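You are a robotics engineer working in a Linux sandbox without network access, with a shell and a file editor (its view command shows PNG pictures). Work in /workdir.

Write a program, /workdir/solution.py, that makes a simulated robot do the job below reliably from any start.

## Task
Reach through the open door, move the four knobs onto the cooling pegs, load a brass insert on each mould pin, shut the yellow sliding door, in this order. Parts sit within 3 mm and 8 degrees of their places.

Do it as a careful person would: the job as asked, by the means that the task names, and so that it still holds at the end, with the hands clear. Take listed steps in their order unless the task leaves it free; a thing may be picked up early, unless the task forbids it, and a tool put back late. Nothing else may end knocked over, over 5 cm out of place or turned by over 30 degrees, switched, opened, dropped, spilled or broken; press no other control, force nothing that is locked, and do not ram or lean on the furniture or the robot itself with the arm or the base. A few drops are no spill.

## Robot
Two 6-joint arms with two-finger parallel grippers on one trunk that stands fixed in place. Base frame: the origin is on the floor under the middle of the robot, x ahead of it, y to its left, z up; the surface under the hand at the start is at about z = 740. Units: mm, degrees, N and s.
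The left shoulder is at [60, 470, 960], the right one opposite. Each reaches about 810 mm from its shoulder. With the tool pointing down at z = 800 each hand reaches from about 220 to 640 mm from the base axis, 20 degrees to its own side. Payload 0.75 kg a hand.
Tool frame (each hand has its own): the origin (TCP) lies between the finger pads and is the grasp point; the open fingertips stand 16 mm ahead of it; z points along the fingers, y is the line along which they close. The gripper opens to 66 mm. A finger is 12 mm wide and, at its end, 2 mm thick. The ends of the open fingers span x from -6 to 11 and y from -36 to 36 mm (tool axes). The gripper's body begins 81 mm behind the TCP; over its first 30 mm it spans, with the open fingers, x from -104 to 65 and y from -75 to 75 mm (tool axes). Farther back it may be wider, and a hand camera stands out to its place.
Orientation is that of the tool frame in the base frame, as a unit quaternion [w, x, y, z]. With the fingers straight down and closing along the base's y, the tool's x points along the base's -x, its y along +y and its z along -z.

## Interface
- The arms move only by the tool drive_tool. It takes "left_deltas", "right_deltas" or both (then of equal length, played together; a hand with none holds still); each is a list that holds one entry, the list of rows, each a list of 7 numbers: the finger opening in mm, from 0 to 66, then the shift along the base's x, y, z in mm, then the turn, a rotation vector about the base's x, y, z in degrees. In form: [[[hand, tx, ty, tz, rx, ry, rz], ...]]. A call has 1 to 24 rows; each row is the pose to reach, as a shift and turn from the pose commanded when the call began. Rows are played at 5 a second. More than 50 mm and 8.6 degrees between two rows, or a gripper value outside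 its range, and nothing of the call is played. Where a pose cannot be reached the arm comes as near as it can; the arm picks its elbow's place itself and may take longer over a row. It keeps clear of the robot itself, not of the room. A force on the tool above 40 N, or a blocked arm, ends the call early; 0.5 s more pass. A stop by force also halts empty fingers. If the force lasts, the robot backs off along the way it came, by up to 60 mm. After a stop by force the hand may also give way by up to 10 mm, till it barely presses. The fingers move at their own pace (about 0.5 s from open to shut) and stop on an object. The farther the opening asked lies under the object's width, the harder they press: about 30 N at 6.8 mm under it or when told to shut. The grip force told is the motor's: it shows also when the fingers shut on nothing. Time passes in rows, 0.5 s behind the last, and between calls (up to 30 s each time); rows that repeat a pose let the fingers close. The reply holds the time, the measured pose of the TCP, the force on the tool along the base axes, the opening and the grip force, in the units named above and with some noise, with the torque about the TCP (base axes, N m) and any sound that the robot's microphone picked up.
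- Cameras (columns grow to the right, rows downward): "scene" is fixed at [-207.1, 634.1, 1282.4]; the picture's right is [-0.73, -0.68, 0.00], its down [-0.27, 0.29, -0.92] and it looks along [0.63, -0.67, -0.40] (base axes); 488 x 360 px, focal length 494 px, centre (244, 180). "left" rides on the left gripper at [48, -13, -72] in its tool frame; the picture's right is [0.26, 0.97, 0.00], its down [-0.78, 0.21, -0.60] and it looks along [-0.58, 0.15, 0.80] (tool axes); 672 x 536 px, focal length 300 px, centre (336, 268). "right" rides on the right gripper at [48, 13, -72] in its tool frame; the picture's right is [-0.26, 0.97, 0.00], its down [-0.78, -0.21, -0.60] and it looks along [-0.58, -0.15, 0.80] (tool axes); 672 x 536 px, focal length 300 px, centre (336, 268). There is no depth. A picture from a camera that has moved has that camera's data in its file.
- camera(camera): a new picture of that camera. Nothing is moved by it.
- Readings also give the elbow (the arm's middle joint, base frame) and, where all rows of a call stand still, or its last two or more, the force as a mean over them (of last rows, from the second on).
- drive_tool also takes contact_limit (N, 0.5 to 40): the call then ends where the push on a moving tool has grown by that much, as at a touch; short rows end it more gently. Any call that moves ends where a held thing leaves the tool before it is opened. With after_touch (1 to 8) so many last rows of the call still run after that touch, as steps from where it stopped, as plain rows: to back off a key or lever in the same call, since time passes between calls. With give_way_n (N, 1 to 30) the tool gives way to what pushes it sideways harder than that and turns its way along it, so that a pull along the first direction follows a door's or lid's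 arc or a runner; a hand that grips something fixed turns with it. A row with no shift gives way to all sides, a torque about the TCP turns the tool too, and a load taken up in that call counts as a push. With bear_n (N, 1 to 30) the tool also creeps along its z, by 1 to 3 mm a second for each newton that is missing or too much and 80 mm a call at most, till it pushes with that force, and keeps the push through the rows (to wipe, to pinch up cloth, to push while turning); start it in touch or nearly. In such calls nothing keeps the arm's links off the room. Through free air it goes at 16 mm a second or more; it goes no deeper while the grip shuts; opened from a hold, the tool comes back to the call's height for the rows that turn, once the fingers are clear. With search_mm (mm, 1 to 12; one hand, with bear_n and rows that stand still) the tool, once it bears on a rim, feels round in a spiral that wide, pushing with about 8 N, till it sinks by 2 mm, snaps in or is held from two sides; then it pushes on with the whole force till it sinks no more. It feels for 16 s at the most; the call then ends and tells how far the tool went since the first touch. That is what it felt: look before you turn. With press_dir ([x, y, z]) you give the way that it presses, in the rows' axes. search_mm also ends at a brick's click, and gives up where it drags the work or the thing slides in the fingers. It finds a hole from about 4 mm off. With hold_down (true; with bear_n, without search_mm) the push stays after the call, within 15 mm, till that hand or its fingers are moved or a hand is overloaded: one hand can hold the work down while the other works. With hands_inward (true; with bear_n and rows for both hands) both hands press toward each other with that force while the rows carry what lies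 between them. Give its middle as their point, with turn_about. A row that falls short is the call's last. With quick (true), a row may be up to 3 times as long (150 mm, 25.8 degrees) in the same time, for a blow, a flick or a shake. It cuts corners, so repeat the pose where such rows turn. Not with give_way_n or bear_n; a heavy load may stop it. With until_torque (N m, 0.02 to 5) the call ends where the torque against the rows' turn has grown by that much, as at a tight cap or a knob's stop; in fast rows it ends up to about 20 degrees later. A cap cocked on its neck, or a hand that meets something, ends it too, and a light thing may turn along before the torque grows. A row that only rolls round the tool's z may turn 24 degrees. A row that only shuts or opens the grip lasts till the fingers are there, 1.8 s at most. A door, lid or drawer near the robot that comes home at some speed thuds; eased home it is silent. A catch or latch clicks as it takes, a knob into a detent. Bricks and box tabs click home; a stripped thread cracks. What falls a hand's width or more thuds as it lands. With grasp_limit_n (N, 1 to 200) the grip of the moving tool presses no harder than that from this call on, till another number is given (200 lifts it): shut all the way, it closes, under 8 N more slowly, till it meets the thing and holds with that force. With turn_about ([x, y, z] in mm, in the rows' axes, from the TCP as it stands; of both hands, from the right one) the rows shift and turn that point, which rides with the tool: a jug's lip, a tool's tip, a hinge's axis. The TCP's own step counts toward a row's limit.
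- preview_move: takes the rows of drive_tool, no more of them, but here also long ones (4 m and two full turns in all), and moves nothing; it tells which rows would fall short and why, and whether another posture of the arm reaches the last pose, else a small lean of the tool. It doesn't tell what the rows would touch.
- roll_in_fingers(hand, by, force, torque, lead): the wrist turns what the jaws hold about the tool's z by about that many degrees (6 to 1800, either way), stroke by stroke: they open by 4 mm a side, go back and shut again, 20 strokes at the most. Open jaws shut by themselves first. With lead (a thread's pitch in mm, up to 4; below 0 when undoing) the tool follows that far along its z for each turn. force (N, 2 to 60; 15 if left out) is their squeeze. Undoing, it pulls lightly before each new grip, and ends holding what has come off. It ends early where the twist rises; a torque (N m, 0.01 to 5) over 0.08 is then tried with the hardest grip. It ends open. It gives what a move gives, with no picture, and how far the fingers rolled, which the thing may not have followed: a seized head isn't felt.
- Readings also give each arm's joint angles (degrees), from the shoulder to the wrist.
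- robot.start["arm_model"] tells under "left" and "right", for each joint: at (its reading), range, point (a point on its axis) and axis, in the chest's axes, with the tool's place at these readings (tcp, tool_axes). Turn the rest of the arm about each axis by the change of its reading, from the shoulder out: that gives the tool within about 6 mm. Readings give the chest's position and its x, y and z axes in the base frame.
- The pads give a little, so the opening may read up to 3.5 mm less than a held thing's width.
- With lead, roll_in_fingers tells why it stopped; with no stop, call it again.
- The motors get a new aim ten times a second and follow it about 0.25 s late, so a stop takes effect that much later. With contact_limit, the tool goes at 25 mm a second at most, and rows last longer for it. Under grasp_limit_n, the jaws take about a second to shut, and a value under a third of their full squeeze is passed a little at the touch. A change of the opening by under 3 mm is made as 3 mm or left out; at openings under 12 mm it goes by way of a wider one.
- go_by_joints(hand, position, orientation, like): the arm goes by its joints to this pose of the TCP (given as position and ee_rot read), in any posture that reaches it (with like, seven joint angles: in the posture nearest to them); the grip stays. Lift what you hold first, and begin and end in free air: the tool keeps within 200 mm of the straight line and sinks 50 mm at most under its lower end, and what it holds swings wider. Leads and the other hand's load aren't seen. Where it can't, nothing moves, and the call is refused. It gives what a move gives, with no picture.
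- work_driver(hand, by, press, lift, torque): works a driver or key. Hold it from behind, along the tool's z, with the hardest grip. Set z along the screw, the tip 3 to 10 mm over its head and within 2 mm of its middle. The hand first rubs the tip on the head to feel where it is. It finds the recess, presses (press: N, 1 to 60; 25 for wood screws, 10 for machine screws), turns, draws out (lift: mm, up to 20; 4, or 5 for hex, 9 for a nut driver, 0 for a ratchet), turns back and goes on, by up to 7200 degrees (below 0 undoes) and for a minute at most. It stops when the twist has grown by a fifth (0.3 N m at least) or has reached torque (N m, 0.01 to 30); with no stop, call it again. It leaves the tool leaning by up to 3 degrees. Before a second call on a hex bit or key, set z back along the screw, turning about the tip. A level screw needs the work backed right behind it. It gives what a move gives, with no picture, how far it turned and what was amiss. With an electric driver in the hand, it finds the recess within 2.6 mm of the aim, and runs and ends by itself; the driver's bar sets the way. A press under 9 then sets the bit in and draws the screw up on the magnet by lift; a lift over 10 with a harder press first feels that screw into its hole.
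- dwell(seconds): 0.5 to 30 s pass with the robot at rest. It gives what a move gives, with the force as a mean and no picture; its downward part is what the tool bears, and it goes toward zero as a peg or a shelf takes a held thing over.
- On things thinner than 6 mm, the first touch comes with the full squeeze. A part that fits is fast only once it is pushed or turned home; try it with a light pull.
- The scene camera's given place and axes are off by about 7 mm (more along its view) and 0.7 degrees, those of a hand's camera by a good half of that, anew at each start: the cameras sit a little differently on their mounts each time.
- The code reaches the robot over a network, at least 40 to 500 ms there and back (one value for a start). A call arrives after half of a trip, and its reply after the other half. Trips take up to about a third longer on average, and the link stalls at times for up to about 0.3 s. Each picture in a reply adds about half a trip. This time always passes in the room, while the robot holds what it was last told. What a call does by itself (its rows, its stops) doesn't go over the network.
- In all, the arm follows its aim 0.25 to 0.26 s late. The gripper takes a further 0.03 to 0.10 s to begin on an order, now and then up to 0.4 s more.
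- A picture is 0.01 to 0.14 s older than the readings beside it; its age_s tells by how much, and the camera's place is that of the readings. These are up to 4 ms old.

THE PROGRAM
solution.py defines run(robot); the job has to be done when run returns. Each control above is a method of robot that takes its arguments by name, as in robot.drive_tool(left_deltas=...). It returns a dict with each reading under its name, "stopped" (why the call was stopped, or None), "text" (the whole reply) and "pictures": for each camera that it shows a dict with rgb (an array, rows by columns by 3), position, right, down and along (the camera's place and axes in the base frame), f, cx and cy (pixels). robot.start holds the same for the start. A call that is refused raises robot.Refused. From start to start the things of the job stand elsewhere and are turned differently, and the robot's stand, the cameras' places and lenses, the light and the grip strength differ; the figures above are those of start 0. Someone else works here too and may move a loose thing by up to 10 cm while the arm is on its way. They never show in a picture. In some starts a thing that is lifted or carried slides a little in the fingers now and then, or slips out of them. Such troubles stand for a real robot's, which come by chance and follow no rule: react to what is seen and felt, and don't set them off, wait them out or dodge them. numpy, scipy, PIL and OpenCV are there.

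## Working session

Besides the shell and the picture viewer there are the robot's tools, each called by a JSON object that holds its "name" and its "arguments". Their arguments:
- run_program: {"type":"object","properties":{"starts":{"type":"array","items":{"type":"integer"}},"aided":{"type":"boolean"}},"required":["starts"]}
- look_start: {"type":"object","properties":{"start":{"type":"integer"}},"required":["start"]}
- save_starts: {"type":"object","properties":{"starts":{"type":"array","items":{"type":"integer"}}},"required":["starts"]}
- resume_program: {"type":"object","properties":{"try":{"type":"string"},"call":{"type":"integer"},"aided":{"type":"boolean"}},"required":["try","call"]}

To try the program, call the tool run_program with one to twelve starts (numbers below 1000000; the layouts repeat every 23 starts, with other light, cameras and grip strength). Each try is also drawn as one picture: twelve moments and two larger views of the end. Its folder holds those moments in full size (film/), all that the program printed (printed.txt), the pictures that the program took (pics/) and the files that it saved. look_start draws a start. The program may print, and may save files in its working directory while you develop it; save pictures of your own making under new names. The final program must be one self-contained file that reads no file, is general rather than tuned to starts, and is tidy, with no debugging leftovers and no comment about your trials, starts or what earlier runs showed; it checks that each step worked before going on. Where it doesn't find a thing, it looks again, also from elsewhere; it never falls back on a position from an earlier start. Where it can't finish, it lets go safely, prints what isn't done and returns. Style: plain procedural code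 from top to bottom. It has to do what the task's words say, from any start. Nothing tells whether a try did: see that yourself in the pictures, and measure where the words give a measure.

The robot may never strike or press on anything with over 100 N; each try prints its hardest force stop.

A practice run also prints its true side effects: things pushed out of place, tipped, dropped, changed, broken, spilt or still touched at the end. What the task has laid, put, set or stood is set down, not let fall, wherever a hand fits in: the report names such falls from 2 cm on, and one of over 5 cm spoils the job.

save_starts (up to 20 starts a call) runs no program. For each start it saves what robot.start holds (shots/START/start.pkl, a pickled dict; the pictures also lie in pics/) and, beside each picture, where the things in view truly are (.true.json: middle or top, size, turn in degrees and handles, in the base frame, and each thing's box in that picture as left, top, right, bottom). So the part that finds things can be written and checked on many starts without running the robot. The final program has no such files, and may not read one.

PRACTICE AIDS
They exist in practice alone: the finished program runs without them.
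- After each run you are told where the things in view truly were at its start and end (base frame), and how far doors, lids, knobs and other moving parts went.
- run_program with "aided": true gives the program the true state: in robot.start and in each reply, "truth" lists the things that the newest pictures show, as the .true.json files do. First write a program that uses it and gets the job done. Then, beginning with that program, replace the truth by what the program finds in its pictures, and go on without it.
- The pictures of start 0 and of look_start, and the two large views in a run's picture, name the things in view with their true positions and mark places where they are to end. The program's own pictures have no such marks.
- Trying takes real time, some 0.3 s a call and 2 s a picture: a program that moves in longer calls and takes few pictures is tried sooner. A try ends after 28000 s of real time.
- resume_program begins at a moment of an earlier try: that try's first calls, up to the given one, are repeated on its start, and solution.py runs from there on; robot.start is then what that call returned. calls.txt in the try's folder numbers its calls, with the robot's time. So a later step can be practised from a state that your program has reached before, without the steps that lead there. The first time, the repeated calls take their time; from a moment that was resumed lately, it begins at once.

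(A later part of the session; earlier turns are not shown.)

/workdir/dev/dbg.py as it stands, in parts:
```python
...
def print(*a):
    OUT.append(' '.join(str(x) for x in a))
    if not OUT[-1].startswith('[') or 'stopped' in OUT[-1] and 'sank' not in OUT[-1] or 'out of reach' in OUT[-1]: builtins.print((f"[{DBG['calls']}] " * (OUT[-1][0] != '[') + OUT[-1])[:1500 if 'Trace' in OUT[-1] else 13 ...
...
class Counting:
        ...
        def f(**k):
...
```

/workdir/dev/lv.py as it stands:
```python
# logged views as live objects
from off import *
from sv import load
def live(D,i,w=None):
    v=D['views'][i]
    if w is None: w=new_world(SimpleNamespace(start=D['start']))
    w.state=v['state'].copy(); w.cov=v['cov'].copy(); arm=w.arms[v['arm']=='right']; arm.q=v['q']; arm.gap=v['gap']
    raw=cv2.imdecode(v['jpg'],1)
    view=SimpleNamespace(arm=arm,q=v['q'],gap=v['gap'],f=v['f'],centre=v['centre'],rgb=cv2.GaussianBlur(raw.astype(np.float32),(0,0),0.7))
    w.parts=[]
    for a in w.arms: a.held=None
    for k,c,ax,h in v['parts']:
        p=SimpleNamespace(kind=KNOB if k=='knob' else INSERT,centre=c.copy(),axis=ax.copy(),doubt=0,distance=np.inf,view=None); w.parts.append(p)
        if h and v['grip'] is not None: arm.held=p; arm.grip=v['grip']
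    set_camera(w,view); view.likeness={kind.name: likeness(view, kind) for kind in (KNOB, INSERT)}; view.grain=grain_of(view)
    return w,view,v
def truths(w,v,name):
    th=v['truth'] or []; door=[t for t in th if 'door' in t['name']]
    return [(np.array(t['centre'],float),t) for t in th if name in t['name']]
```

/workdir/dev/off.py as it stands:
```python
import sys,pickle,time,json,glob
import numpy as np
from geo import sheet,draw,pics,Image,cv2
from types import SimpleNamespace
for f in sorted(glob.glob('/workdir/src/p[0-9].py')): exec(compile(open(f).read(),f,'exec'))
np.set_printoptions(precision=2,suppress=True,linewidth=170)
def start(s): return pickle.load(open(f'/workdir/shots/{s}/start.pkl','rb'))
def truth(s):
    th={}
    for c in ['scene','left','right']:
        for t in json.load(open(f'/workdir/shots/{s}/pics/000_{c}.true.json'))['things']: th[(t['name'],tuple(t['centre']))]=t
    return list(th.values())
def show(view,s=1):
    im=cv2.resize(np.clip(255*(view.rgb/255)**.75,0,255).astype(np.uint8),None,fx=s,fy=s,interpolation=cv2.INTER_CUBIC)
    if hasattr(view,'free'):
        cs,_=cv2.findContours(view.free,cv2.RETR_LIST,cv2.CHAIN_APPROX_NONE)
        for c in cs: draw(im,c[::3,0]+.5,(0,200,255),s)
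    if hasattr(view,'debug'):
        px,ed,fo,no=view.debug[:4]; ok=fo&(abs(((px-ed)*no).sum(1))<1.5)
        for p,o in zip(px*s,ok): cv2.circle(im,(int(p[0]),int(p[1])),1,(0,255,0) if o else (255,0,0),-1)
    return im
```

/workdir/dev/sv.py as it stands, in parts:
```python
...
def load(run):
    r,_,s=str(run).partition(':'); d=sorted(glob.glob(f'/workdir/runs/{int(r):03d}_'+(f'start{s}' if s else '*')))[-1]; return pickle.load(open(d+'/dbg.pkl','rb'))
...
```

View /workdir/pics/sv.png

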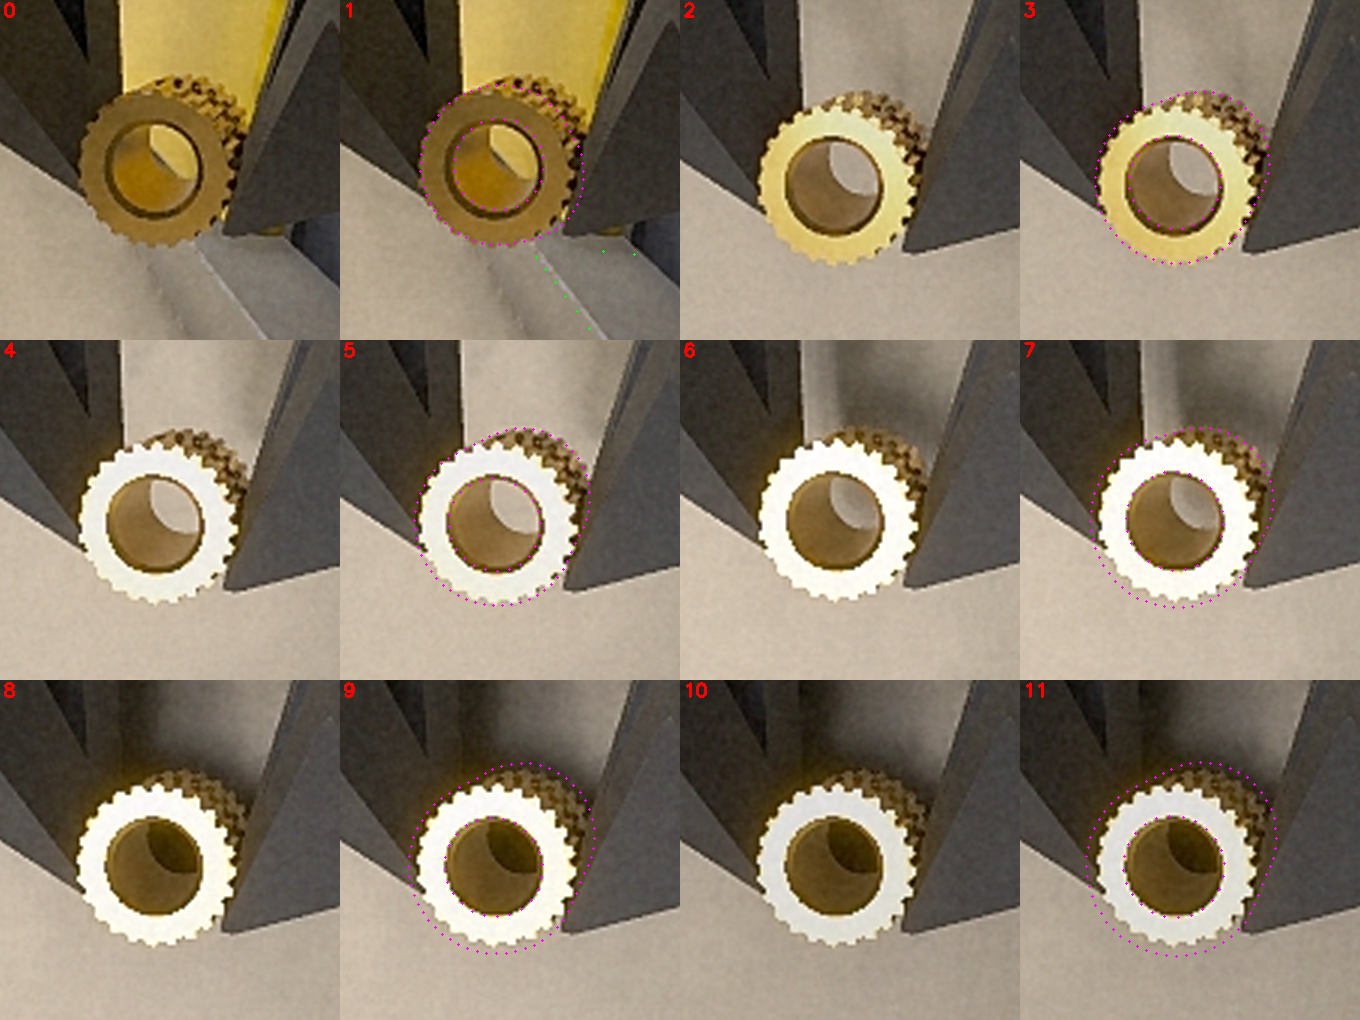

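```bash
cd /workdir/dev && grep -E "job|put \(|look again|search|door" ../runs/030_start124/log.txt | awk -F'[][]' '$2>=185 && $2<=640' | cut -c1-150; python3 - <<'EOF'
from lv import *
D=load('30:124'); last=None
for i,v in enumerate(D['views']):
    if 185<v['call']<640:
        t=[(t['centre'],t['tilt']) for t in v['truth'] if 'insert' in t['name']]
        if i%12==0: print(i,v['call'],t)
EOF
```

```text
[190] put ('mould', (-42.2, 43.6, 835.0)) 0.0 [ 0.2 -0.2 -1. ]
[194] search ['insert']
[238] search ['insert']
[279] job 1.2 left insert [338.3 -75.4 749. ] [-0. -0.  1.] ('mould', (-42.2, 43.6, 835.0)) [ 0.1 -0.3 -0.9]
[292] put ('mould', (-42.2, 43.6, 835.0)) 0.0 [ 0.3 -0.2 -0.9]
[295] search ['insert']
[343] job 3.5 right insert [384.2 -29.6 763. ] [-0. -0.  1.] ('mould', (42.2, -43.6, 835.0)) [ 0.4  0.  -0.9]
[348] job 5.7 right insert [ 393.9 -121.2  762.9] [-0. -0.  1.] ('mould', (-42.2, -43.6, 835.0)) [ 0.3  0.  -1. ]
[362] put ('mould', (-42.2, -43.6, 835.0)) 0.0 [ 0.2 -0.2 -1. ]
[386] job 15.1 right insert [385.5 -31.7 761.8] [-0.9  0.5 -0. ] ('mould', (-42.2, 43.6, 835.0)) [ 0.3 -0.1 -0.9]
[404] put ('mould', (-42.2, 43.6, 835.0)) 0.0 [ 0.9  0.2 -0.3]
[443] look again [435.7  35.  845.3]
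[447] job 9.5 right insert [372.3 -22.4 749.1] [-0. -0.  1.] ('mould', (42.2, -43.6, 835.0)) [ 0.3  0.  -1. ]
[459] put ('mould', (42.2, -43.6, 835.0)) 0.0 [ 0.3  0.1 -0.9]
[480] door left [ 0.8 -0.3 -0.5] 362.8 392.8
[510] door seen True 30.6
[510] search ['insert']
[528] door left [ 0.6 -0.3 -0.8] 360.9 29.1
[553] door seen True 393.4
[553] job 9.9 left insert [508.3 -43.3 848. ] [-0.5  0.5  0.7] ('mould', (42.2, 43.6, 835.0)) [ 0.4 -0.4 -0.9]
[556] door left [ 0.9 -0.3 -0.3] 363.3 393.3
[583] door seen True 27.8
[583] door left [ 0.8 -0.3 -0.5] 362.2 27.8
[609] door seen True 395.3
[609] door left [ 0.8 -0.3 -0.5] 365.3 395.3
[635] door seen True 24.5
[635] door left [ 0.7 -0.3 -0.6] 365.5 24.5
48 226 [([338.0, -73.0, 749.0], 0), ([375.0, -23.0, 749.0], 0), ([394.0, -120.0, 763.0], 0)]
60 264 [([338.0, -73.0, 749.0], 0), ([375.0, -23.0, 749.0], 0), ([394.0, -120.0, 763.0], 0)]
72 315 [([387.0, -31.0, 761.0], 90), ([373.0, -21.0, 749.0], 0), ([394.0, -120.0, 763.0], 0)]
84 362 [([387.0, -31.0, 761.0], 90), ([373.0, -21.0, 749.0], 0), ([395.0, -124.0, 799.0], 2)]
96 440 [([433.0, 34.0, 844.0], 180), ([372.0, -20.0, 749.0], 0), ([433.0, -53.0, 844.0], 0)]
108 510 []
120 583 []
```

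```bash
cd /workdir/dev && awk -F'[][]' '$2>=455 && $2<=512' ../runs/030_start125/log.txt | cut -c1-170; python3 - <<'EOF'
from lv import *
D=load('30:125'); last=None
for i,v in enumerate(D['views']):
    if 470<v['call']<500:
        print(i,v['call'],[(t['centre'],t['tilt']) for t in v['truth'] if 'insert' in t['name']],[(f[0],f[3].round(),f[4].round(1),round(f[5],2),round(f[6],2)) for f in v['fits'] if f[1]=='insert' and (f[0]=='check' or f[5]>.5)])
EOF
```

```text
[459] gap 15.6
[467] slid 28.8 [ 10.4   7.6 -15.4] 15.6 False
[471] view 110 right 70/72 0/0 0/0 0/0 102/104 K4 I2
[475] view 111 right 198/228 0/0 21/22 0/0 76/87 K4 I2
[475] door seen True 26.8
[475] search ['insert']
[480] view 112 left 96/116 2/2 0/0 75/94 25/33 K4 I4
[480] job 24.1 left insert [418.8 206.4 749. ] [0. 0. 1.] ('machine', (-205, 10.0, 740.0)) [-0.5 -0.3 -0.8]
[480] grip 23.0 [1.  0.  4.7]
[482] view 113 left 70/76 0/0 0/0 43/66 16/21 K4 I4
[482] look again [418.9 206.3 749. ]
[487] view 114 left 188/255 0/0 0/0 0/0 40/45 K4 I5
[488] job 7.6 left insert [410.1 208.2 763. ] [0. 0. 1.] ('machine', (-205, 10.0, 740.0)) [ 0.1 -0.2 -1. ]
[488] grip 34.0 [0.  0.  1.2]
[492] view 115 left 51/60 0/0 0/0 35/61 18/21 K4 I5
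[492] look again [410.1 208.2 763. ]
[497] view 116 left 194/265 0/0 0/0 0/0 41/51 K4 I6
[498] job 6.1 left insert [410.5 208.  763. ] [0. 0. 1.] ('machine', (-205, 10.0, 740.0)) [ 0.1 -0.2 -1. ]
[498] grip 34.0 [0.  0.  1.2]
[502] view 117 left 30/38 0/0 0/0 34/58 5/22 K4 I6
[502] look again [410.5 208.  763. ]
[506] view 118 left 135/175 0/0 0/0 14/18 4/4 K4 I6
[507] job 22.7 left insert [427.6 163.1 749. ] [0. 0. 1.] ('machine', (-205, 10.0, 740.0)) [-0.2 -0.7 -0.7]
[507] grip 23.0 [0.  0.5 4.7]
[510] view 119 left 36/80 0/0 0/0 69/112 12/15 K4 I6
[510] grip 23.0 [0.  1.  4.7]
110 471 [([433.0, -103.0, 844.0], 0), ([433.0, -16.0, 844.0], 180)] []
111 475 [] []
112 480 [([425.0, 162.0, 749.0], 0), ([416.0, 207.0, 749.0], 0), ([433.0, -103.0, 844.0], 0), ([433.0, -16.0, 844.0], 180)] [('find', array([428., 162., 749.]), array([0., 0., 1.]), np.float64(1.3), np.float64(1.0)), ('find', array([419., 206., 749.]), array([0., 0., 1.]), np.float64(1.09), np.float64(1.0)), ('find', array([428., 162., 749.]), array([0., 0., 1.]), np.float64(1.35), np.float64(1.0))]
113 482 [([425.0, 162.0, 749.0], 0), ([416.0, 207.0, 749.0], 0)] [('check', array([420., 210., 749.]), array([0., 0., 1.]), np.float64(0.15), np.float64(1.0)), ('check', array([418., 207., 748.]), array([0.8, 0.5, 0. ]), np.float64(0.54), np.float64(0.93)), ('check', array([428., 162., 749.]), array([0., 0., 1.]), np.float64(1.31), np.float64(1.0)), ('find', array([423., 160., 748.]), array([-0.1,  1. , -0. ]), np.float64(0.58), np.float64(0.73))]
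114 487 [([425.0, 162.0, 749.0], 0), ([416.0, 207.0, 749.0], 0)] [('check', array([419., 207., 749.]), array([0., 0., 1.]), np.float64(1.4), np.float64(0.75)), ('check', array([431., 160., 749.]), array([0., 0., 1.]), np.float64(0.46), np.float64(1.0)), ('check', array([431., 160., 749.]), array([-0., -0.,  1.]), np.float64(0.46), np.float64(1.0)), ('find', array([410., 208., 763.]), array([0., 0., 1.]), np.float64(0.94), np.float64(1.0)), ('find', array([402., 157., 763.]), array([0., 0., 1.]), np.float64(0.82), np.float64(0.48))]
115 492 [([425.0, 162.0, 749.0], 0), ([416.0, 207.0, 749.0], 0)] [('check', array([414., 208., 749.]), array([0., 0., 1.]), np.float64(0.2), np.float64(0.68)), ('check', array([414., 208., 749.]), array([-0., -0.,  1.]), np.float64(0.2), np.float64(0.68)), ('check', array([428., 161., 749.]), array([0., 0., 1.]), np.float64(1.26), np.float64(1.0)), ('check', array([419., 207., 749.]), array([ 0., -0.,  1.]), np.float64(1.14), np.float64(0.73))]
116 497 [([425.0, 162.0, 749.0], 0), ([416.0, 207.0, 749.0], 0)] [('check', array([419., 206., 749.]), array([0., 0., 1.]), np.float64(1.39), np.float64(0.75)), ('check', array([419., 206., 749.]), array([ 0., -0.,  1.]), np.float64(1.39), np.float64(0.75)), ('check', array([428., 161., 749.]), array([0., 0., 1.]), np.float64(1.34), np.float64(1.0)), ('find', array([410., 208., 763.]), array([0., 0., 1.]), np.float64(0.99), np.float64(1.0)), ('find', array([402., 157., 763.]), array([0., 0., 1.]), np.float64(0.82), np.float64(0.48))]
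```

```bash
cd /workdir && wc -l src/*.py && cat build.sh && cat src/p1.py
```

```text
   776 src/p1.py
   333 src/p2.py
   298 src/p3.py
   211 src/p4.py
   531 src/p5.py
  2149 total
#!/bin/bash
# build.sh [RUN CALL [door]]
cd /workdir
R=None
if [ -n "$1" ]; then R="('$(ls -d /workdir/runs/$1*| tail -1)/dbg.pkl', $2${3:+, 1})"; fi
(cat src/p[0-9].py; echo; echo "RESUME = $R"; echo "DROPS = (${DROPS:-0,0,0})"; cat dev/dbg.py) > solution.py
python3 -c "import solution"
"""Take the four knobs off the mould, load a brass insert on each pin and shut the door.

The hand cameras see the machine's edges, which tell both where the machine stands and how far the
arms' readings are off. Every part is looked at again before it is gripped, while it is held and
after it is let go. Lengths are in mm, angles in degrees.
"""
from contextlib import suppress
from itertools import product
from types import SimpleNamespace

import cv2
import numpy as np
from scipy.linalg import block_diag
from scipy.optimize import linear_sum_assignment
from scipy.spatial.transform import Rotation

UP = np.array([0.0, 0.0, 1.0])
HANDS = ("left", "right")

# ---------------------------------------------------------------------------------------------
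# The equipment. x and y count from the middle of the mould, z from the floor. Each frame has its
# own shift and turn, which is measured; the machine's carries the others.
# ---------------------------------------------------------------------------------------------
FRAMES = ("machine", "mould", "cooling", "rack", "door")
TABLE_Z = 740.0
MOULD_Z = 835.0
PLATE_Z = 752.0
DOOR_TRAVEL = 395.0
# The door's gap when it is open, when it is slid aside to get behind it, and what is aimed at to shut it.
DOOR_WIDE, DOOR_AJAR, DOOR_HOME = 390.0, 30.0, -15.0
HANDLE = np.array([-126.2, 235.4, 930.0])
HANDLE_RADIUS, HANDLE_HALF = 8.0, 66.0
DISC_RADIUS = 21.8
PIN_RADIUS, PIN_TOP_RADIUS = 4.0, 2.9
PIN_HEIGHT = {"mould": 15.0, "cooling": 13.8, "rack": 6.8}
PINS = {
    "mould": [(x, y, MOULD_Z) for x in (42.2, -42.2) for y in (43.6, -43.6)],
    "cooling": [(-193.0, -190.0 + 70.0 * k, PLATE_Z) for k in (1.5, 0.5, -0.5, -1.5)],
    "rack": [(-193.0, 170.0 + 50.0 * k, PLATE_Z) for k in (1.5, 0.5, -0.5, -1.5)],
}

SPOTS = [(-130.0, y, TABLE_Z) for y in range(-200, 151, 50)] + [(x, 10.0, TABLE_Z) for x in (-170, -205)]

# Colour mixes (red, green, blue) that are higher inside an outline than outside.
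YELLOW = np.array([0.5, 0.5, -1.0])
PANEL = YELLOW.copy()
BLUISH = np.array([-1.0, 0.0, 1.0])
STEEL = np.array([-4.0, 0.0, 4.0])
DARK_STEEL = np.array([1.5, 0.0, -2.5])
BRIGHT = np.array([0.33, 0.34, 0.33])
REDDISH = np.array([1.0, 0.0, 0.0])
BLACK = np.column_stack([-YELLOW, -BRIGHT])
BRASS = np.array([1.2, 0.0, -2.0])
GREY = np.column_stack([BRIGHT + 0.3 * REDDISH, 2 * BLUISH, 2 * BLUISH - 0.7 * BRIGHT, -BLUISH])

# name: frame, lowest corner, highest corner, colour of the outline if it serves as a landmark
BOXES = {
    "table": ("machine", (-280, -1200, 700), (700, 1200, TABLE_Z), None),
    "sill": ("machine", (-92.6, -210, TABLE_Z), (-68.8, 600, 754), None),
    "bed": ("machine", (-68.8, -208, TABLE_Z), (440, 208, 779.7), None),
    "slide": ("mould", (-69.5, -97, 783), (69.5, 97, 789.5), None),
    "runners": ("machine", (-66, -91, 779.7), (400, 91, 784.5), None),
    "mould": ("mould", (-63.7, -84.6, 789.5), (62.2, 84.6, MOULD_Z), DARK_STEEL),
    "left panel": ("machine", (-48, 200, 775), (402.6, 210, 860), None),
    "right panel": ("machine", (-48, -210, 775), (402.6, -200, 860), None),
    "left pane": ("machine", (-48, 202, 866), (440, 209, 1300), None),
    "right pane": ("machine", (-48, -209, 866), (440, -202, 1300), None),
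    "left post": ("machine", (-66, 194.8, 779.7), (-48, 210, 1300), YELLOW),
    "right post": ("machine", (-66, -210, 779.7), (-48, -194.8, 1300), YELLOW),
    "top rail": ("machine", (-100, -215, 1275), (-47, 610, 1320), None),
    "press": ("machine", (170, -150, 925), (420, 150, 1300), None),
    "door": ("door", (-85.8, 195.6, 758), (-75.5, 595.3, 1280), YELLOW),
    "handle foot": ("door", (-126, 227.4, 862), (-86, 243.4, 878), None),
    "handle head": ("door", (-126, 227.4, 982), (-86, 243.4, 998), None),
    "cooling": ("cooling", (-234.7, -339.6, TABLE_Z), (-165.6, -40.7, PLATE_Z), None),
    "rack": ("rack", (-224.8, 60.5, TABLE_Z), (-175.5, 279.8, PLATE_Z), -BRIGHT),
}
DOOR_BOXES = ("door", "handle", "handle foot", "handle head")
YELLOW_BOXES = ("door", "left post", "right post", "left panel", "right panel")
# More landmarks: the tops of the sill and the cooling plate, whose sides mirror the table, the
# panels as far as the panes leave them bare, and the feet of the left panel and of the bed.
FACES = (("machine", (-92.6, -200, 753.6), (-60, 200, 753.6), STEEL),
         ("machine", (-92.6, 215, 753.6), (-69, 590, 753.6), STEEL),
         ("cooling", (-234.9, -339.8, 750.7), (-165.4, -40.5, PLATE_Z), BLUISH),
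         ("machine", (-48, 200, 779.7), (402.6, 206.7, 860), PANEL),
         ("machine", (-48, -206.7, 779.7), (402.6, -200, 860), PANEL),
         ("machine", (-48, 205, 778.8), (402.6, 209.8, 778.8), PANEL),
         ("machine", (-60, 200, TABLE_Z), (402.6, 208, TABLE_Z), -BRIGHT))
# Room kept free for the leaflet stand beside the machine, and the robot's own deck (base frame)
# with the margin that the arms keep from it by themselves.
LEAFLET_ROOM = [((-150, -750, 740), (200, -225, 830)), ((-110, -750, 740), (200, -225, 920)),
                ((-50, -750, 740), (200, -225, 1010)), ((-215, -750, 740), (200, -400, 800))]
DECK, DECK_MARGIN = ((-220, -620, 780), (178, 620, 833)), 5.0

# rings: radius and height above the middle along the part's outline; grip_at: height of the grip
KNOB = SimpleNamespace(name="knob", rings=((22, -14), (19, 9), (15.5, 14)), half=14.0, radius=22.0,
                       colour=GREY, likely=0.65, sure=0.85, reversible=False, goal="cooling",
                       opening=58.0, gaps=(22, 47), grip_at=-3.0, odd_tilts=(32, 64, 135, 158))
INSERT = SimpleNamespace(name="insert", rings=((7.8, -9), (7.8, 9)), half=9.0, radius=8.0,
                         colour=BRASS, likely=0.5, sure=0.7, reversible=True, goal="mould",
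                         opening=34.0, gaps=(9, 19.5), grip_at=1.2, odd_tilts=(45,))
BORE_RADIUS, BORE_END = 4.5, 8.6
FLUTES = 16
FLUTED = [(19.7 - 0.13 * h, h) for h in (-10, -6, -2, 2, 5)]
EDGE_ERROR = 0.3

# ---------------------------------------------------------------------------------------------
# The hand (tool frame). A finger's y counts outward from its gripping face.
# ---------------------------------------------------------------------------------------------
GRIP_POINT = np.array([3.5, 0.0, 11.0])
TIP_POINT = np.array([1.5, 0.0, 13.3])
FINGER_EDGES = np.array([[(8.6, -0.7, 14.9), (0.1, -0.9, 14.6)],
                         [(-0.1, -0.9, 15.4), (-23.9, 5.6, -52.1)],
                         [(8.6, 0.6, 16.8), (18.5, 20.5, -30.8)]])
FINGER_PIECES = [np.array(p, float) for p in (
    [(8.5, 0, 17), (0, 0, 15.5), (8.5, 2, 17), (0, 2, 15.5), (-29, 8, -50), (-29, 25, -50),
     (17, 6, -33), (18, 19, -33), (15, 8, -55), (15, 25, -55)],
    [(x, y, z) for x, z in ((17, -33), (27, -42), (28, -48), (24, -56), (21, -66), (-29, -50),
                            (-25, -66)) for y in (6, 25)])]
# z, and the spans in x and y there
FINGER_SECTIONS = ((16.3, -6, 8.6, -0.4, 1.8), (11, -6, 9.8, -0.3, 3), (4, -6, 11.3, 0.2, 5.7),
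                   (-5, -7.6, 13.2, 1.1, 9.3), (-16, -12, 15.5, 2.2, 13.6), (-29, -17, 18, 3.5, 19.5),
                   (-43, -23, 28, 5, 25), (-57, -27, 25, 6, 25))
# Middle and radius: the fingers' rail, the brackets on both sides and the wrist.
BODY_SPHERES = (*((0, y, -88, 28) for y in (-52, -26, 0, 26, 52)), (38, 0, -105, 25),
                (-82, 0, -112, 31), (-45, 0, -128, 26), (0, 0, -125, 38), (0, 0, -160, 38),
                (0, 0, -198, 38))
HOVER = 38.0
RISES = (4.0, 18.0, HOVER + 8)
SLANT = 0.7
DEAR = 10.0
ROUGH = 30.0
RELEASE = 14.0
HANDLE_GRIP = np.array([3.0, 0.0, 5.0])
# The attitudes of the hand to choose from.
YAWS = np.arange(-180.0, 180.0, 10.0)
SKEWS = np.array([-20.0, -10.0, 0.0, 10.0, 20.0])
LEANS = np.arange(-50.0, 81.0, 5.0)
# Half the dead band of each joint, and the joints' range with some room to spare.
PLAY = np.array([0.14, 0.28, 0.32, 0.15, 0.15, 0.15])
JOINT_LOW = np.array([-120.0, -60.0, 28.0, -162.0, 14.0, -164.0])
JOINT_HIGH = np.array([120.0, 66.0, 169.0, 162.0, 118.0, 164.0])


class Setback(Exception):
    """A step did not work and has to be tried again."""


class GiveUp(Exception):
    """A step cannot be done."""


# ---------------------------------------------------------------------------------------------
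# Geometry and kinematics
# ---------------------------------------------------------------------------------------------
def unit(v):
    return v / np.maximum(np.linalg.norm(v, axis=-1, keepdims=True), 1e-9)


def rotation(vector):
    return Rotation.from_rotvec(vector, degrees=True).as_matrix()


def rotation_vector(matrix):
    return Rotation.from_matrix(matrix).as_rotvec(degrees=True)


def about(axis, angle):
    """Rotation matrices about the axis of that index, for an angle or an array of them."""
    angle = np.radians(angle)
    i, j = (axis + 1) % 3, (axis + 2) % 3
    matrix = np.zeros(np.shape(angle) + (3, 3))
    matrix[..., axis, axis] = 1.0
    matrix[..., i, i] = matrix[..., j, j] = np.cos(angle)
    matrix[..., j, i] = np.sin(angle)
    matrix[..., i, j] = -np.sin(angle)
    return matrix


def angle_between(a, b):
    return np.degrees(np.arccos(np.clip(np.sum(unit(a) * unit(b), axis=-1), -1, 1)))


def across(axis):
    """Two unit vectors square to the axis and to each other; the first is level."""
    first = unit(np.cross(UP, axis)) if abs(axis[2]) < 0.9999 else np.array([0.0, 1.0, 0.0])
    return np.array([first, np.cross(axis, first)])


def hand_attitude(yaw, lean):
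    """Tool axes with the fingers closing level and leaning from straight down toward yaw."""
    return about(2, yaw) @ about(1, 180.0 - np.asarray(lean))


def chain(arm, q):
    """Elbow, wrist, TCP and tool axes for one or many sets of the six joint angles."""
    q = np.asarray(q, float)
    swing = about(2, arm.side * q[..., 0])
    elbow = arm.shoulder + (swing @ about(1, q[..., 1] + arm.crook))[..., 2] * arm.lengths[0]
    forearm = swing @ about(1, q[..., 1] + q[..., 2])
    wrist = elbow + forearm[..., 2] * arm.lengths[1]
    axes = (forearm @ about(2, arm.side * q[..., 3]) @ about(1, q[..., 4])
            @ about(2, arm.side * q[..., 5]))
    return elbow, wrist, wrist + axes[..., 2] * arm.lengths[2], axes


def forward(arm, q):
    return chain(arm, q)[2:]


def inverse(arm, position, axes):
    """Joint angles for one or many tool poses, with the elbow up. Out of reach, the elbow is
    straight, which lies outside the joints' range."""
    upper, fore, hand = arm.lengths
    to_wrist = position - axes[..., 2] * hand - arm.shoulder
    heading = np.degrees(np.arctan2(to_wrist[..., 1], to_wrist[..., 0]))
    span = np.linalg.norm(to_wrist, axis=-1)
    aim = angle_between(to_wrist, UP)
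    rise, drop = (np.degrees(np.arccos(np.clip((a * a + span ** 2 - b * b) / (2 * a * span), -1, 1)))
                  for a, b in ((upper, fore), (fore, upper)))
    rest = np.swapaxes(about(2, heading) @ about(1, aim + drop), -1, -2) @ axes
    return np.stack([arm.side * heading, aim - rise - arm.crook, rise + drop + arm.crook,
                     arm.side * np.degrees(np.arctan2(rest[..., 1, 2], rest[..., 0, 2])),
                     np.degrees(np.arccos(np.clip(rest[..., 2, 2], -1, 1))),
                     arm.side * np.degrees(np.arctan2(rest[..., 2, 1], -rest[..., 2, 0]))], axis=-1)


def joints_near(arm, q, position, axes=None):
    """The joint angles nearest to q that give this position and, if given, these axes."""
    for _ in range(2):
        positions, attitudes = forward(arm, q + np.vstack([np.zeros(6), 0.01 * np.eye(6)]))
        misses = position - positions
        if axes is not None:
            misses = np.hstack([misses, 5 * rotation_vector(axes @ np.swapaxes(attitudes, 1, 2))])
        slope = (misses[0] - misses[1:]).T / 0.01
        q = q + np.linalg.solve(slope.T @ slope + 0.01 * np.eye(6), slope.T @ misses[0])
    return q


def picture_axes(picture):
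    return Rotation.from_matrix(np.column_stack([picture[k] for k in ("right", "down", "along")])
                                ).as_matrix()


def take_reading(arm, reply):
    """Note an arm's joints and grip from a reply; the TCP's reading refines the joints'."""
    coarse = np.delete(np.array(reply[arm.name + "_joint angles"], float), 2)
    arm.q = joints_near(arm, coarse, np.array(reply[arm.name + "_position"], float))
    arm.gap = float(reply[arm.name + "_finger_gap"])
    arm.force = np.array(reply[arm.name + "_wrist_force"], float)


def new_arm(start, name):
    model = start["arm_model"][name]
    shoulder, elbow, wrist = (np.array(model["point"][k], float) for k in (1, 3, 5))
    upper = elbow - shoulder
    outward = about(2, -np.sign(shoulder[1]) * model["at"][0])[:, 0]
    arm = SimpleNamespace(
        name=name, side=-np.sign(shoulder[1]), index=12 * HANDS.index(name),
        shoulder=shoulder + np.array(start["chest position"]),
        lengths=np.linalg.norm([upper, wrist - elbow, np.array(model["tcp"]) - wrist], axis=1),
        crook=np.degrees(np.arctan2(upper @ outward, upper[2])) - model["at"][1],
        opening=66.0, held=None, grip=None, parked=False)
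    take_reading(arm, start)
    arm.command = arm.q.copy()
    position, axes = forward(arm, arm.q)
    picture = start["pictures"][name]
    arm.mount = (np.array(picture["position"]) - position) @ axes, axes.T @ picture_axes(picture)
    return arm


# ---------------------------------------------------------------------------------------------
# What is believed about the arms' errors and the equipment's place (a Kalman filter). For each
# arm: six joint offsets, the camera's shift and its turn; for each frame: x, y and turn.
# ---------------------------------------------------------------------------------------------
def new_world(robot):
    arm_spread = [1.0, 1.0, 1.0, 2.5, 2.0, 2.5] + [3.5] * 3 + [0.3] * 3
    frame_spread = [30, 30, 5] + [3, 3, 0.5] + [4, 4, 0.7] * 2 + [1, 6, 0.05]
    return SimpleNamespace(
        robot=robot, arms=[new_arm(robot.start, name) for name in HANDS], parts=[],
        state=np.zeros(39), cov=np.diag(np.square(2 * arm_spread + frame_spread)),
        turn_of=KNOB, lost=set(), lost_at=None, searched=False, leaflet_back=0.0, setbacks=0,
        detours=0, door_goal=DOOR_WIDE, clicked=False, leaning=False, random=np.random.default_rng(0))


def frame_slice(frame):
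    return slice(24 + 3 * FRAMES.index(frame), 27 + 3 * FRAMES.index(frame))


def frame_pose(state, frame):
    """Origin and axes of a frame in the base frame."""
    x, y, turn = state[frame_slice("machine")]
    origin, axes = np.array([x, y, 0.0]), about(2, turn)
    if frame != "machine":
< truncated lines 309-515 >
...range(3)])
    pixels = project(camera, points)
    normals = unit(np.roll(pixels, 1, 0) - np.roll(pixels, -1, 0))[:, ::-1] * [1, -1]
    return points, normals * np.sign(np.sum((pixels - pixels.mean(0)) * normals))


def line_outline(camera, start, end, outward, count):
    """Points along a straight edge, and its normals in the picture on the outward side."""
    points = start + np.outer((np.arange(count) + 0.5) / count, end - start)
    pixels = project(camera, points)
    normals = unit(project(camera, points + unit(end - start)) - pixels)[:, ::-1] * [1, -1]
    side = np.sum((project(camera, points + outward) - pixels) * normals, axis=1)
    return points, normals * np.sign(side)[:, None]


def box_outlines(camera, pose, low, high):
    """The edges of a box between a face that the camera sees and one that it doesn't, except at
    the foot of a wall that it only grazes."""
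    origin, axes = pose
    eye = (camera.position - origin) @ axes
    corners = np.array([low, high], float)
    facing = np.array([eye < corners[0], eye > corners[1]])
    for k, a, b in product(range(3), (0, 1), (0, 1)):
        i, j = (k + 1) % 3, (k + 2) % 3
        if facing[a, i] != facing[b, j] and high[k] - low[k] > 25:
            ends, outward = corners.copy(), np.zeros(3)
            ends[:, i], ends[:, j] = corners[a, i], corners[b, j]
            outward[[i, j]] = 2 * a - 1, 2 * b - 1
            before, above = (eye - ends[0])[:2] @ outward[:2], eye[2] - high[2]
            if outward[2] >= 0 or high[2] - low[2] < 3 or before > 0.45 * above:
                yield line_outline(camera, *(origin + ends @ axes.T), axes @ outward,
                                   int((high[k] - low[k]) / 6))


def landmarks(state, camera):
    """The outlines of the equipment, each as frame, colour, points and normals."""
    marks = [(frame, colour, *edge) for frame, low, high, colour in (*BOXES.values(), *FACES)
             if colour is not None
             for edge in box_outlines(camera, frame_pose(state, frame), low, high)]
    handle = placed(state, "door", HANDLE)
    marks += [("door", BLACK, *line_outline(camera, edge - 48 * UP, edge + 48 * UP, edge - handle, 16))
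              for edge in handle + np.outer([-1, 1], HANDLE_RADIUS * across(unit(handle - camera.position))[0])]
    rounds = [("mould", BRIGHT, foot, DISC_RADIUS, 60) for foot in PINS["mould"]]
    rounds += [(frame, REDDISH, foot + UP * PIN_HEIGHT[frame], PIN_TOP_RADIUS, 16)
               for frame in ("cooling", "rack") for foot in PINS[frame]]
    for frame, colour, centre, radius, count in rounds:
        corners = placed(state, frame, circle(np.array(centre), UP, radius))
        if np.all((corners - camera.position) @ camera.axes[:, 2] > 20):
            steepness = abs(unit(camera.position - corners.mean(0))[2])
            points, normals = round_outline(camera, corners, int(count * np.clip(3 * steepness, 0.25, 1)))
            whole = (frame != "mould") | (np.abs((points - placed(state, frame, UP))
                                                 @ frame_pose(state, frame)[1][:, 0]) < 60.0)
            marks.append((frame, colour, points[whole], normals[whole]))
    return marks


def contrast(inside, outside, colour):
    """How much more of a colour, or of any of several, lies inside than outside, relative to the
    brightness."""
    step = (inside - outside) @ colour
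    if colour.ndim == 2:
        step = step.max(axis=-1)
    return step / ((inside + outside) @ BRIGHT / 2 + 25)


def outline_match(view, points, normals, colour, width):
    """For each point from -1 to 1, how well the picture shows an edge there; and which of the
    points lie in the picture."""
    pixels = project(view.camera, points)
    step = contrast(sample(view.rgb, pixels - width * normals),
                    sample(view.rgb, pixels + width * normals), colour)
    return np.clip(step / 0.4, -1, 1), in_picture(view, points)


def edge_steps(view, pixels, normals, colour, reach):
    """Offsets along the normals, in half pixels up to reach, and the step in colour at each."""
    offsets = np.arange(-reach - 2.5, reach + 2.6, 0.5)
    profile = sample(view.rgb, pixels[:, None] + offsets[:, None] * normals[:, None])
    inside = (profile[:, :-8] + profile[:, 1:-7] + profile[:, 2:-6] + profile[:, 3:-5]) / 4
    outside = (profile[:, 5:-3] + profile[:, 6:-2] + profile[:, 7:-1] + profile[:, 8:]) / 4
    level = profile.mean(1, keepdims=True)
    return offsets[4:-4], contrast(level + (inside - outside) / 2, level - (inside - outside) / 2, colour)


def find_edges(view, pixels, normals, colour, reach):
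    """The best edge within reach along each normal: its pixel, and whether there is one."""
    offsets, steps = edge_steps(view, pixels, normals, colour, reach)
    best = 1 + np.argmax((steps * np.exp(-0.5 * (offsets / reach) ** 2))[:, 1:-1], axis=1)
    rows = np.arange(len(pixels))
    for _ in range(2):
        climb = np.sign(steps[rows, best + 1] - steps[rows, best - 1]).astype(int)
        best = np.clip(np.where(steps[rows, best + climb] > steps[rows, best], best + climb, best),
                       1, len(offsets) - 2)
    before, peak, after = (steps[rows, best + k] for k in (-1, 0, 1))
    shift = offsets[best] + 0.25 * (after - before) / np.maximum(2 * peak - before - after, 1e-6)
    return pixels + shift[:, None] * normals, (peak > 0.1) & (peak >= np.maximum(before, after))


# ---------------------------------------------------------------------------------------------
# Measuring the camera's mount, the arms' errors and the equipment's place
# ---------------------------------------------------------------------------------------------
def finger_outlines(camera, gap):
    """Three edges near the tip of each finger, as points and normals."""
    edges = []
    for side in (-1, 1):
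        middle = finger_points(camera, gap, side, np.array([-2.0, 8.0, -15.0]))
        for edge in FINGER_EDGES:
            start, end = finger_points(camera, gap, side, edge)
            edges.append(line_outline(camera, start, end, unit((start + end) / 2 - middle), 20))
    return [np.array(column) for column in zip(*edges)]


def measure_mount(world, views):
    """Find how a camera sits on its hand from where its views show the open fingers. True if
    each of their edges was found."""
    shift = slice(views[0].arm.index + 6, views[0].arm.index + 9)
    camera, gap = camera_at(world.state, views[0]), views[0].gap
    points, normals = (column.reshape(120, -1) for column in finger_outlines(camera, gap))
    best = np.zeros(3)
    for spread, width in ((4.0, 4.0), (1.2, 2.0)):
        tries = best + spread * world.random.normal(size=(4000, 3))
        pixels = project(camera, points - (tries @ camera.tool[1].T)[:, None])
        steps = [contrast(sample(view.rgb, pixels - width * normals),
                          sample(view.rgb, pixels + width * normals), -BRIGHT) for view in views]
        best = tries[np.argmax(np.clip(steps, -0.3, 0.6).mean((0, 2)))]

    def pixels_for(state):
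        camera = camera_at(state, views[0])
        return project(camera, finger_outlines(camera, gap)[0].reshape(-1, 3))

    def misses(state):
        return np.sum((pixels_for(state) - edges) * normals, axis=-1)[found] / 2.5

    estimate = world.state.copy()
    estimate[shift] += best
    for reach in (5.0, 3.0):
        edges, found = (np.array(column) for column in zip(
            *(find_edges(view, pixels_for(estimate), normals, -BRIGHT, reach) for view in views)))
        estimate, cov = fit_step(misses, estimate, world.state, world.cov, reach / 5)
    world.state, world.cov = estimate, cov
    found[found] = np.abs(misses(estimate)) < 0.6
    return found.any(0).reshape(6, -1).mean(1).min() > 0.5


def measure_attitude(world, view):
    """Turn the camera till the picture's straight lines run along the machine's axes."""
    grey = (255 * (view.rgb @ BRIGHT / 255) ** 0.6).astype(np.uint8)
    lines = cv2.createLineSegmentDetector().detect(grey)[0].reshape(-1, 2, 2) + 0.5
    lengths = np.linalg.norm(lines[:, 0] - lines[:, 1], axis=1)
    lines, weights = lines[lengths > 25], np.minimum(lengths[lengths > 25], 120)

    def planes(state):
        rays = rays_through(camera_at(state, view), lines)
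        return unit(np.cross(rays[:, 0], rays[:, 1])) @ frame_pose(state, "machine")[1]

    normals, best = planes(world.state), np.zeros(3)
    for spread, sharpness in (((7, 7, 20), 0.02), ((1.5, 1.5, 1.5), 0.006)):
        tries = best + world.random.uniform(-1, 1, (12000, 3)) * spread
        off = np.abs(rotation(tries) @ normals.T).min(1)
        best = tries[np.argmax(np.exp(-(off / sharpness) ** 2) @ weights)]

    def attitude(state):
        return frame_pose(state, "machine")[1].T @ camera_at(state, view).axes

    seen, estimate = rotation(best) @ attitude(world.state), world.state
    for _ in range(2):
        estimate, cov = fit_step(lambda s: rotation_vector(attitude(s) @ seen.T) / 0.4,
                                 estimate, world.state, world.cov, 1e3)
    world.state, world.cov = estimate, cov


def search_frame(world, views, frame, xs, ys, step):
    """Move a frame to where its outlines fit the views best, near any of these shifts."""
    index = frame_slice(frame).start
    nearby = np.array(list(product(np.linspace(-step / 2, step / 2, 11), repeat=2)))
    best = (-np.inf, None)
    for node in product(xs, ys):
        state = world.state.copy()
        state[index:index + 2] = node
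        shifts = np.pad(nearby, ((0, 0), (0, 1))) @ frame_pose(state, frame)[1].T
        score = np.zeros(len(nearby))
        for view in views:
            for own, colour, points, normals in landmarks(state, view.camera):
                if frame in ("machine", own):
                    match, shown = outline_match(view, points[::2] + shifts[:, None], normals[::2],
                                                 colour, 4.0)
                    score += np.sum((match - 0.2) * shown, axis=1)
        best = max(best, (score.max(), tuple(node + nearby[np.argmax(score)])))
    world.state[index:index + 2] = best[1]


def likeliest_change(world, slope, strengths):
    """The change of state that puts most outline points on edges. slope tells how it moves each
    point along its normal, strengths how strong the edges are there, in steps of half a pixel."""
    root = np.linalg.cholesky(world.cov)
    effects, sizes, directions = np.linalg.svd(slope @ root, full_matrices=False)
    effects, directions = (effects * sizes)[:, :9], directions[:9]
    stride = np.linalg.norm(effects, axis=0) / np.sqrt(len(effects))
    rows, middle = np.arange(len(strengths)), strengths.shape[1] // 2
    tries = world.random.normal(size=(2500, len(directions))) * world.random.uniform(0, 3.5, (2500, 1))
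    for blur in (7.0, 5.0, 3.5, 2.5, 1.8, 1.2):
        kernel = np.exp(-0.5 * (np.arange(-3 * blur, 3 * blur, 0.5) / blur) ** 2)
        merit = np.max([np.roll(strengths, k - len(kernel) // 2, 1) * weight
                        for k, weight in enumerate(kernel)], axis=0)
        columns = np.clip(np.rint(2 * tries @ effects.T).astype(int) + middle, 0, 2 * middle)
        scores = merit[rows, columns].sum(1) - 0.5 * np.square(tries).sum(1)
        best = tries[np.argsort(-scores)[:100]]
        jumps = world.random.normal(size=(1500, len(directions))) * np.minimum(0.3 * blur / stride, 0.6)
        tries = np.vstack([best, np.tile(best, (15, 1)) + jumps])
    return root @ (best[0] @ directions)


def clear_of_yellow(world, view, points, normals):
    """Which outline points have none of the yellow equipment beside them in the picture."""
    yellow = solids(world, {*BOXES, "pins", "handle"}.difference(YELLOW_BOXES), keep_free=False)
    beside = rays_through(view.camera, project(view.camera, points) + 4 * normals)
    return in_sight(view.camera.position, yellow, view.camera.position + 1500 * beside)


def measure_place(world, view):
    """Fit the equipment's outlines to a view. Returns how many points of each frame fit, and how
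    many should have."""
    drift = np.zeros(len(world.state))
    drift[frame_slice("mould").start:] = [0.2, 0.2, 0.02] * 3 + [0.1, 0.5, 0.0]
    world.cov = world.cov + np.diag(drift ** 2)
    set_camera(world, view)
    obstacles = in_the_way(world, view, keep_free=True)
    marks = landmarks(world.state, view.camera)
    points, normals = (np.concatenate([m[k] for m in marks]) for k in (2, 3))
    owner = np.concatenate([np.full(len(m[2]), k) for k, m in enumerate(marks)])
    shown = in_picture(view, points)
    shown[shown] = in_sight(view.camera.position, obstacles, points[shown])
    shown &= ~np.array([m[1] is YELLOW for m in marks])[owner] | clear_of_yellow(world, view, points, normals)
    if not shown.any():
        return dict.fromkeys(FRAMES, (0, 0))
    points, normals, owner = points[shown], normals[shown], owner[shown]
    frames = np.array([FRAMES.index(m[0]) for m in marks])[owner]

    def poses(state):
        origins, axes = zip(*(frame_pose(state, frame) for frame in FRAMES))
        return np.array(origins)[frames], np.array(axes)[frames]

    origins, axes = poses(world.state)
    local = np.einsum("ni,nij->nj", points - origins, axes)

    def pixels(state):
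        origins, axes = poses(state)
        return project(camera_at(state, view), origins + np.einsum("nij,nj->ni", axes, local))

    def by_outline(function, state, reach):
        return [function(view, pixels(state)[owner == k], normals[owner == k], marks[k][1], reach)
                for k in np.unique(owner)]

    def misses(state):
        return (np.sum((pixels(state) - edges) * normals, axis=1) / spread)[found]

    # The points of one outline share the error of its place in the model.
    shared = EDGE_ERROR * view.f / np.linalg.norm(points - view.camera.position, axis=1)
    spread = np.sqrt(1.0 + np.bincount(owner)[owner] * shared ** 2)
    strengths = np.concatenate([steps for _, steps in by_outline(edge_steps, world.state, 45.0)])
    slope = slopes(lambda state: np.sum(pixels(state) * normals, axis=1), world.state)[1]
    estimate = world.state + likeliest_change(world, slope, np.clip(strengths / 0.35, 0, 1))
    for reach in (5.0, 4.0, 3.0):
        edges, found = (np.concatenate(column) for column in zip(*by_outline(find_edges, estimate, reach)))
        estimate, cov = fit_step(misses, estimate, world.state, world.cov, 0.6 * reach / spread[found])
    world.state, world.cov = estimate, cov
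    set_camera(world, view)
    fitting = frames[found][np.abs(misses(estimate)) * spread[found] < 1.0 + 2 * shared[found]]
    return {frame: (int(np.sum(fitting == k)), int(np.sum(frames == k)))
            for k, frame in enumerate(FRAMES)}


def loosen_arm(world, arm, way):
    """An arm's errors change a little as its posture does."""
    joints = np.arange(arm.index, arm.index + 6)
    world.cov[joints, joints] += np.square([0.04, 0.08, 0.08, 0.1, 0.1, 0.1]) * min(way / 60, 2)
```

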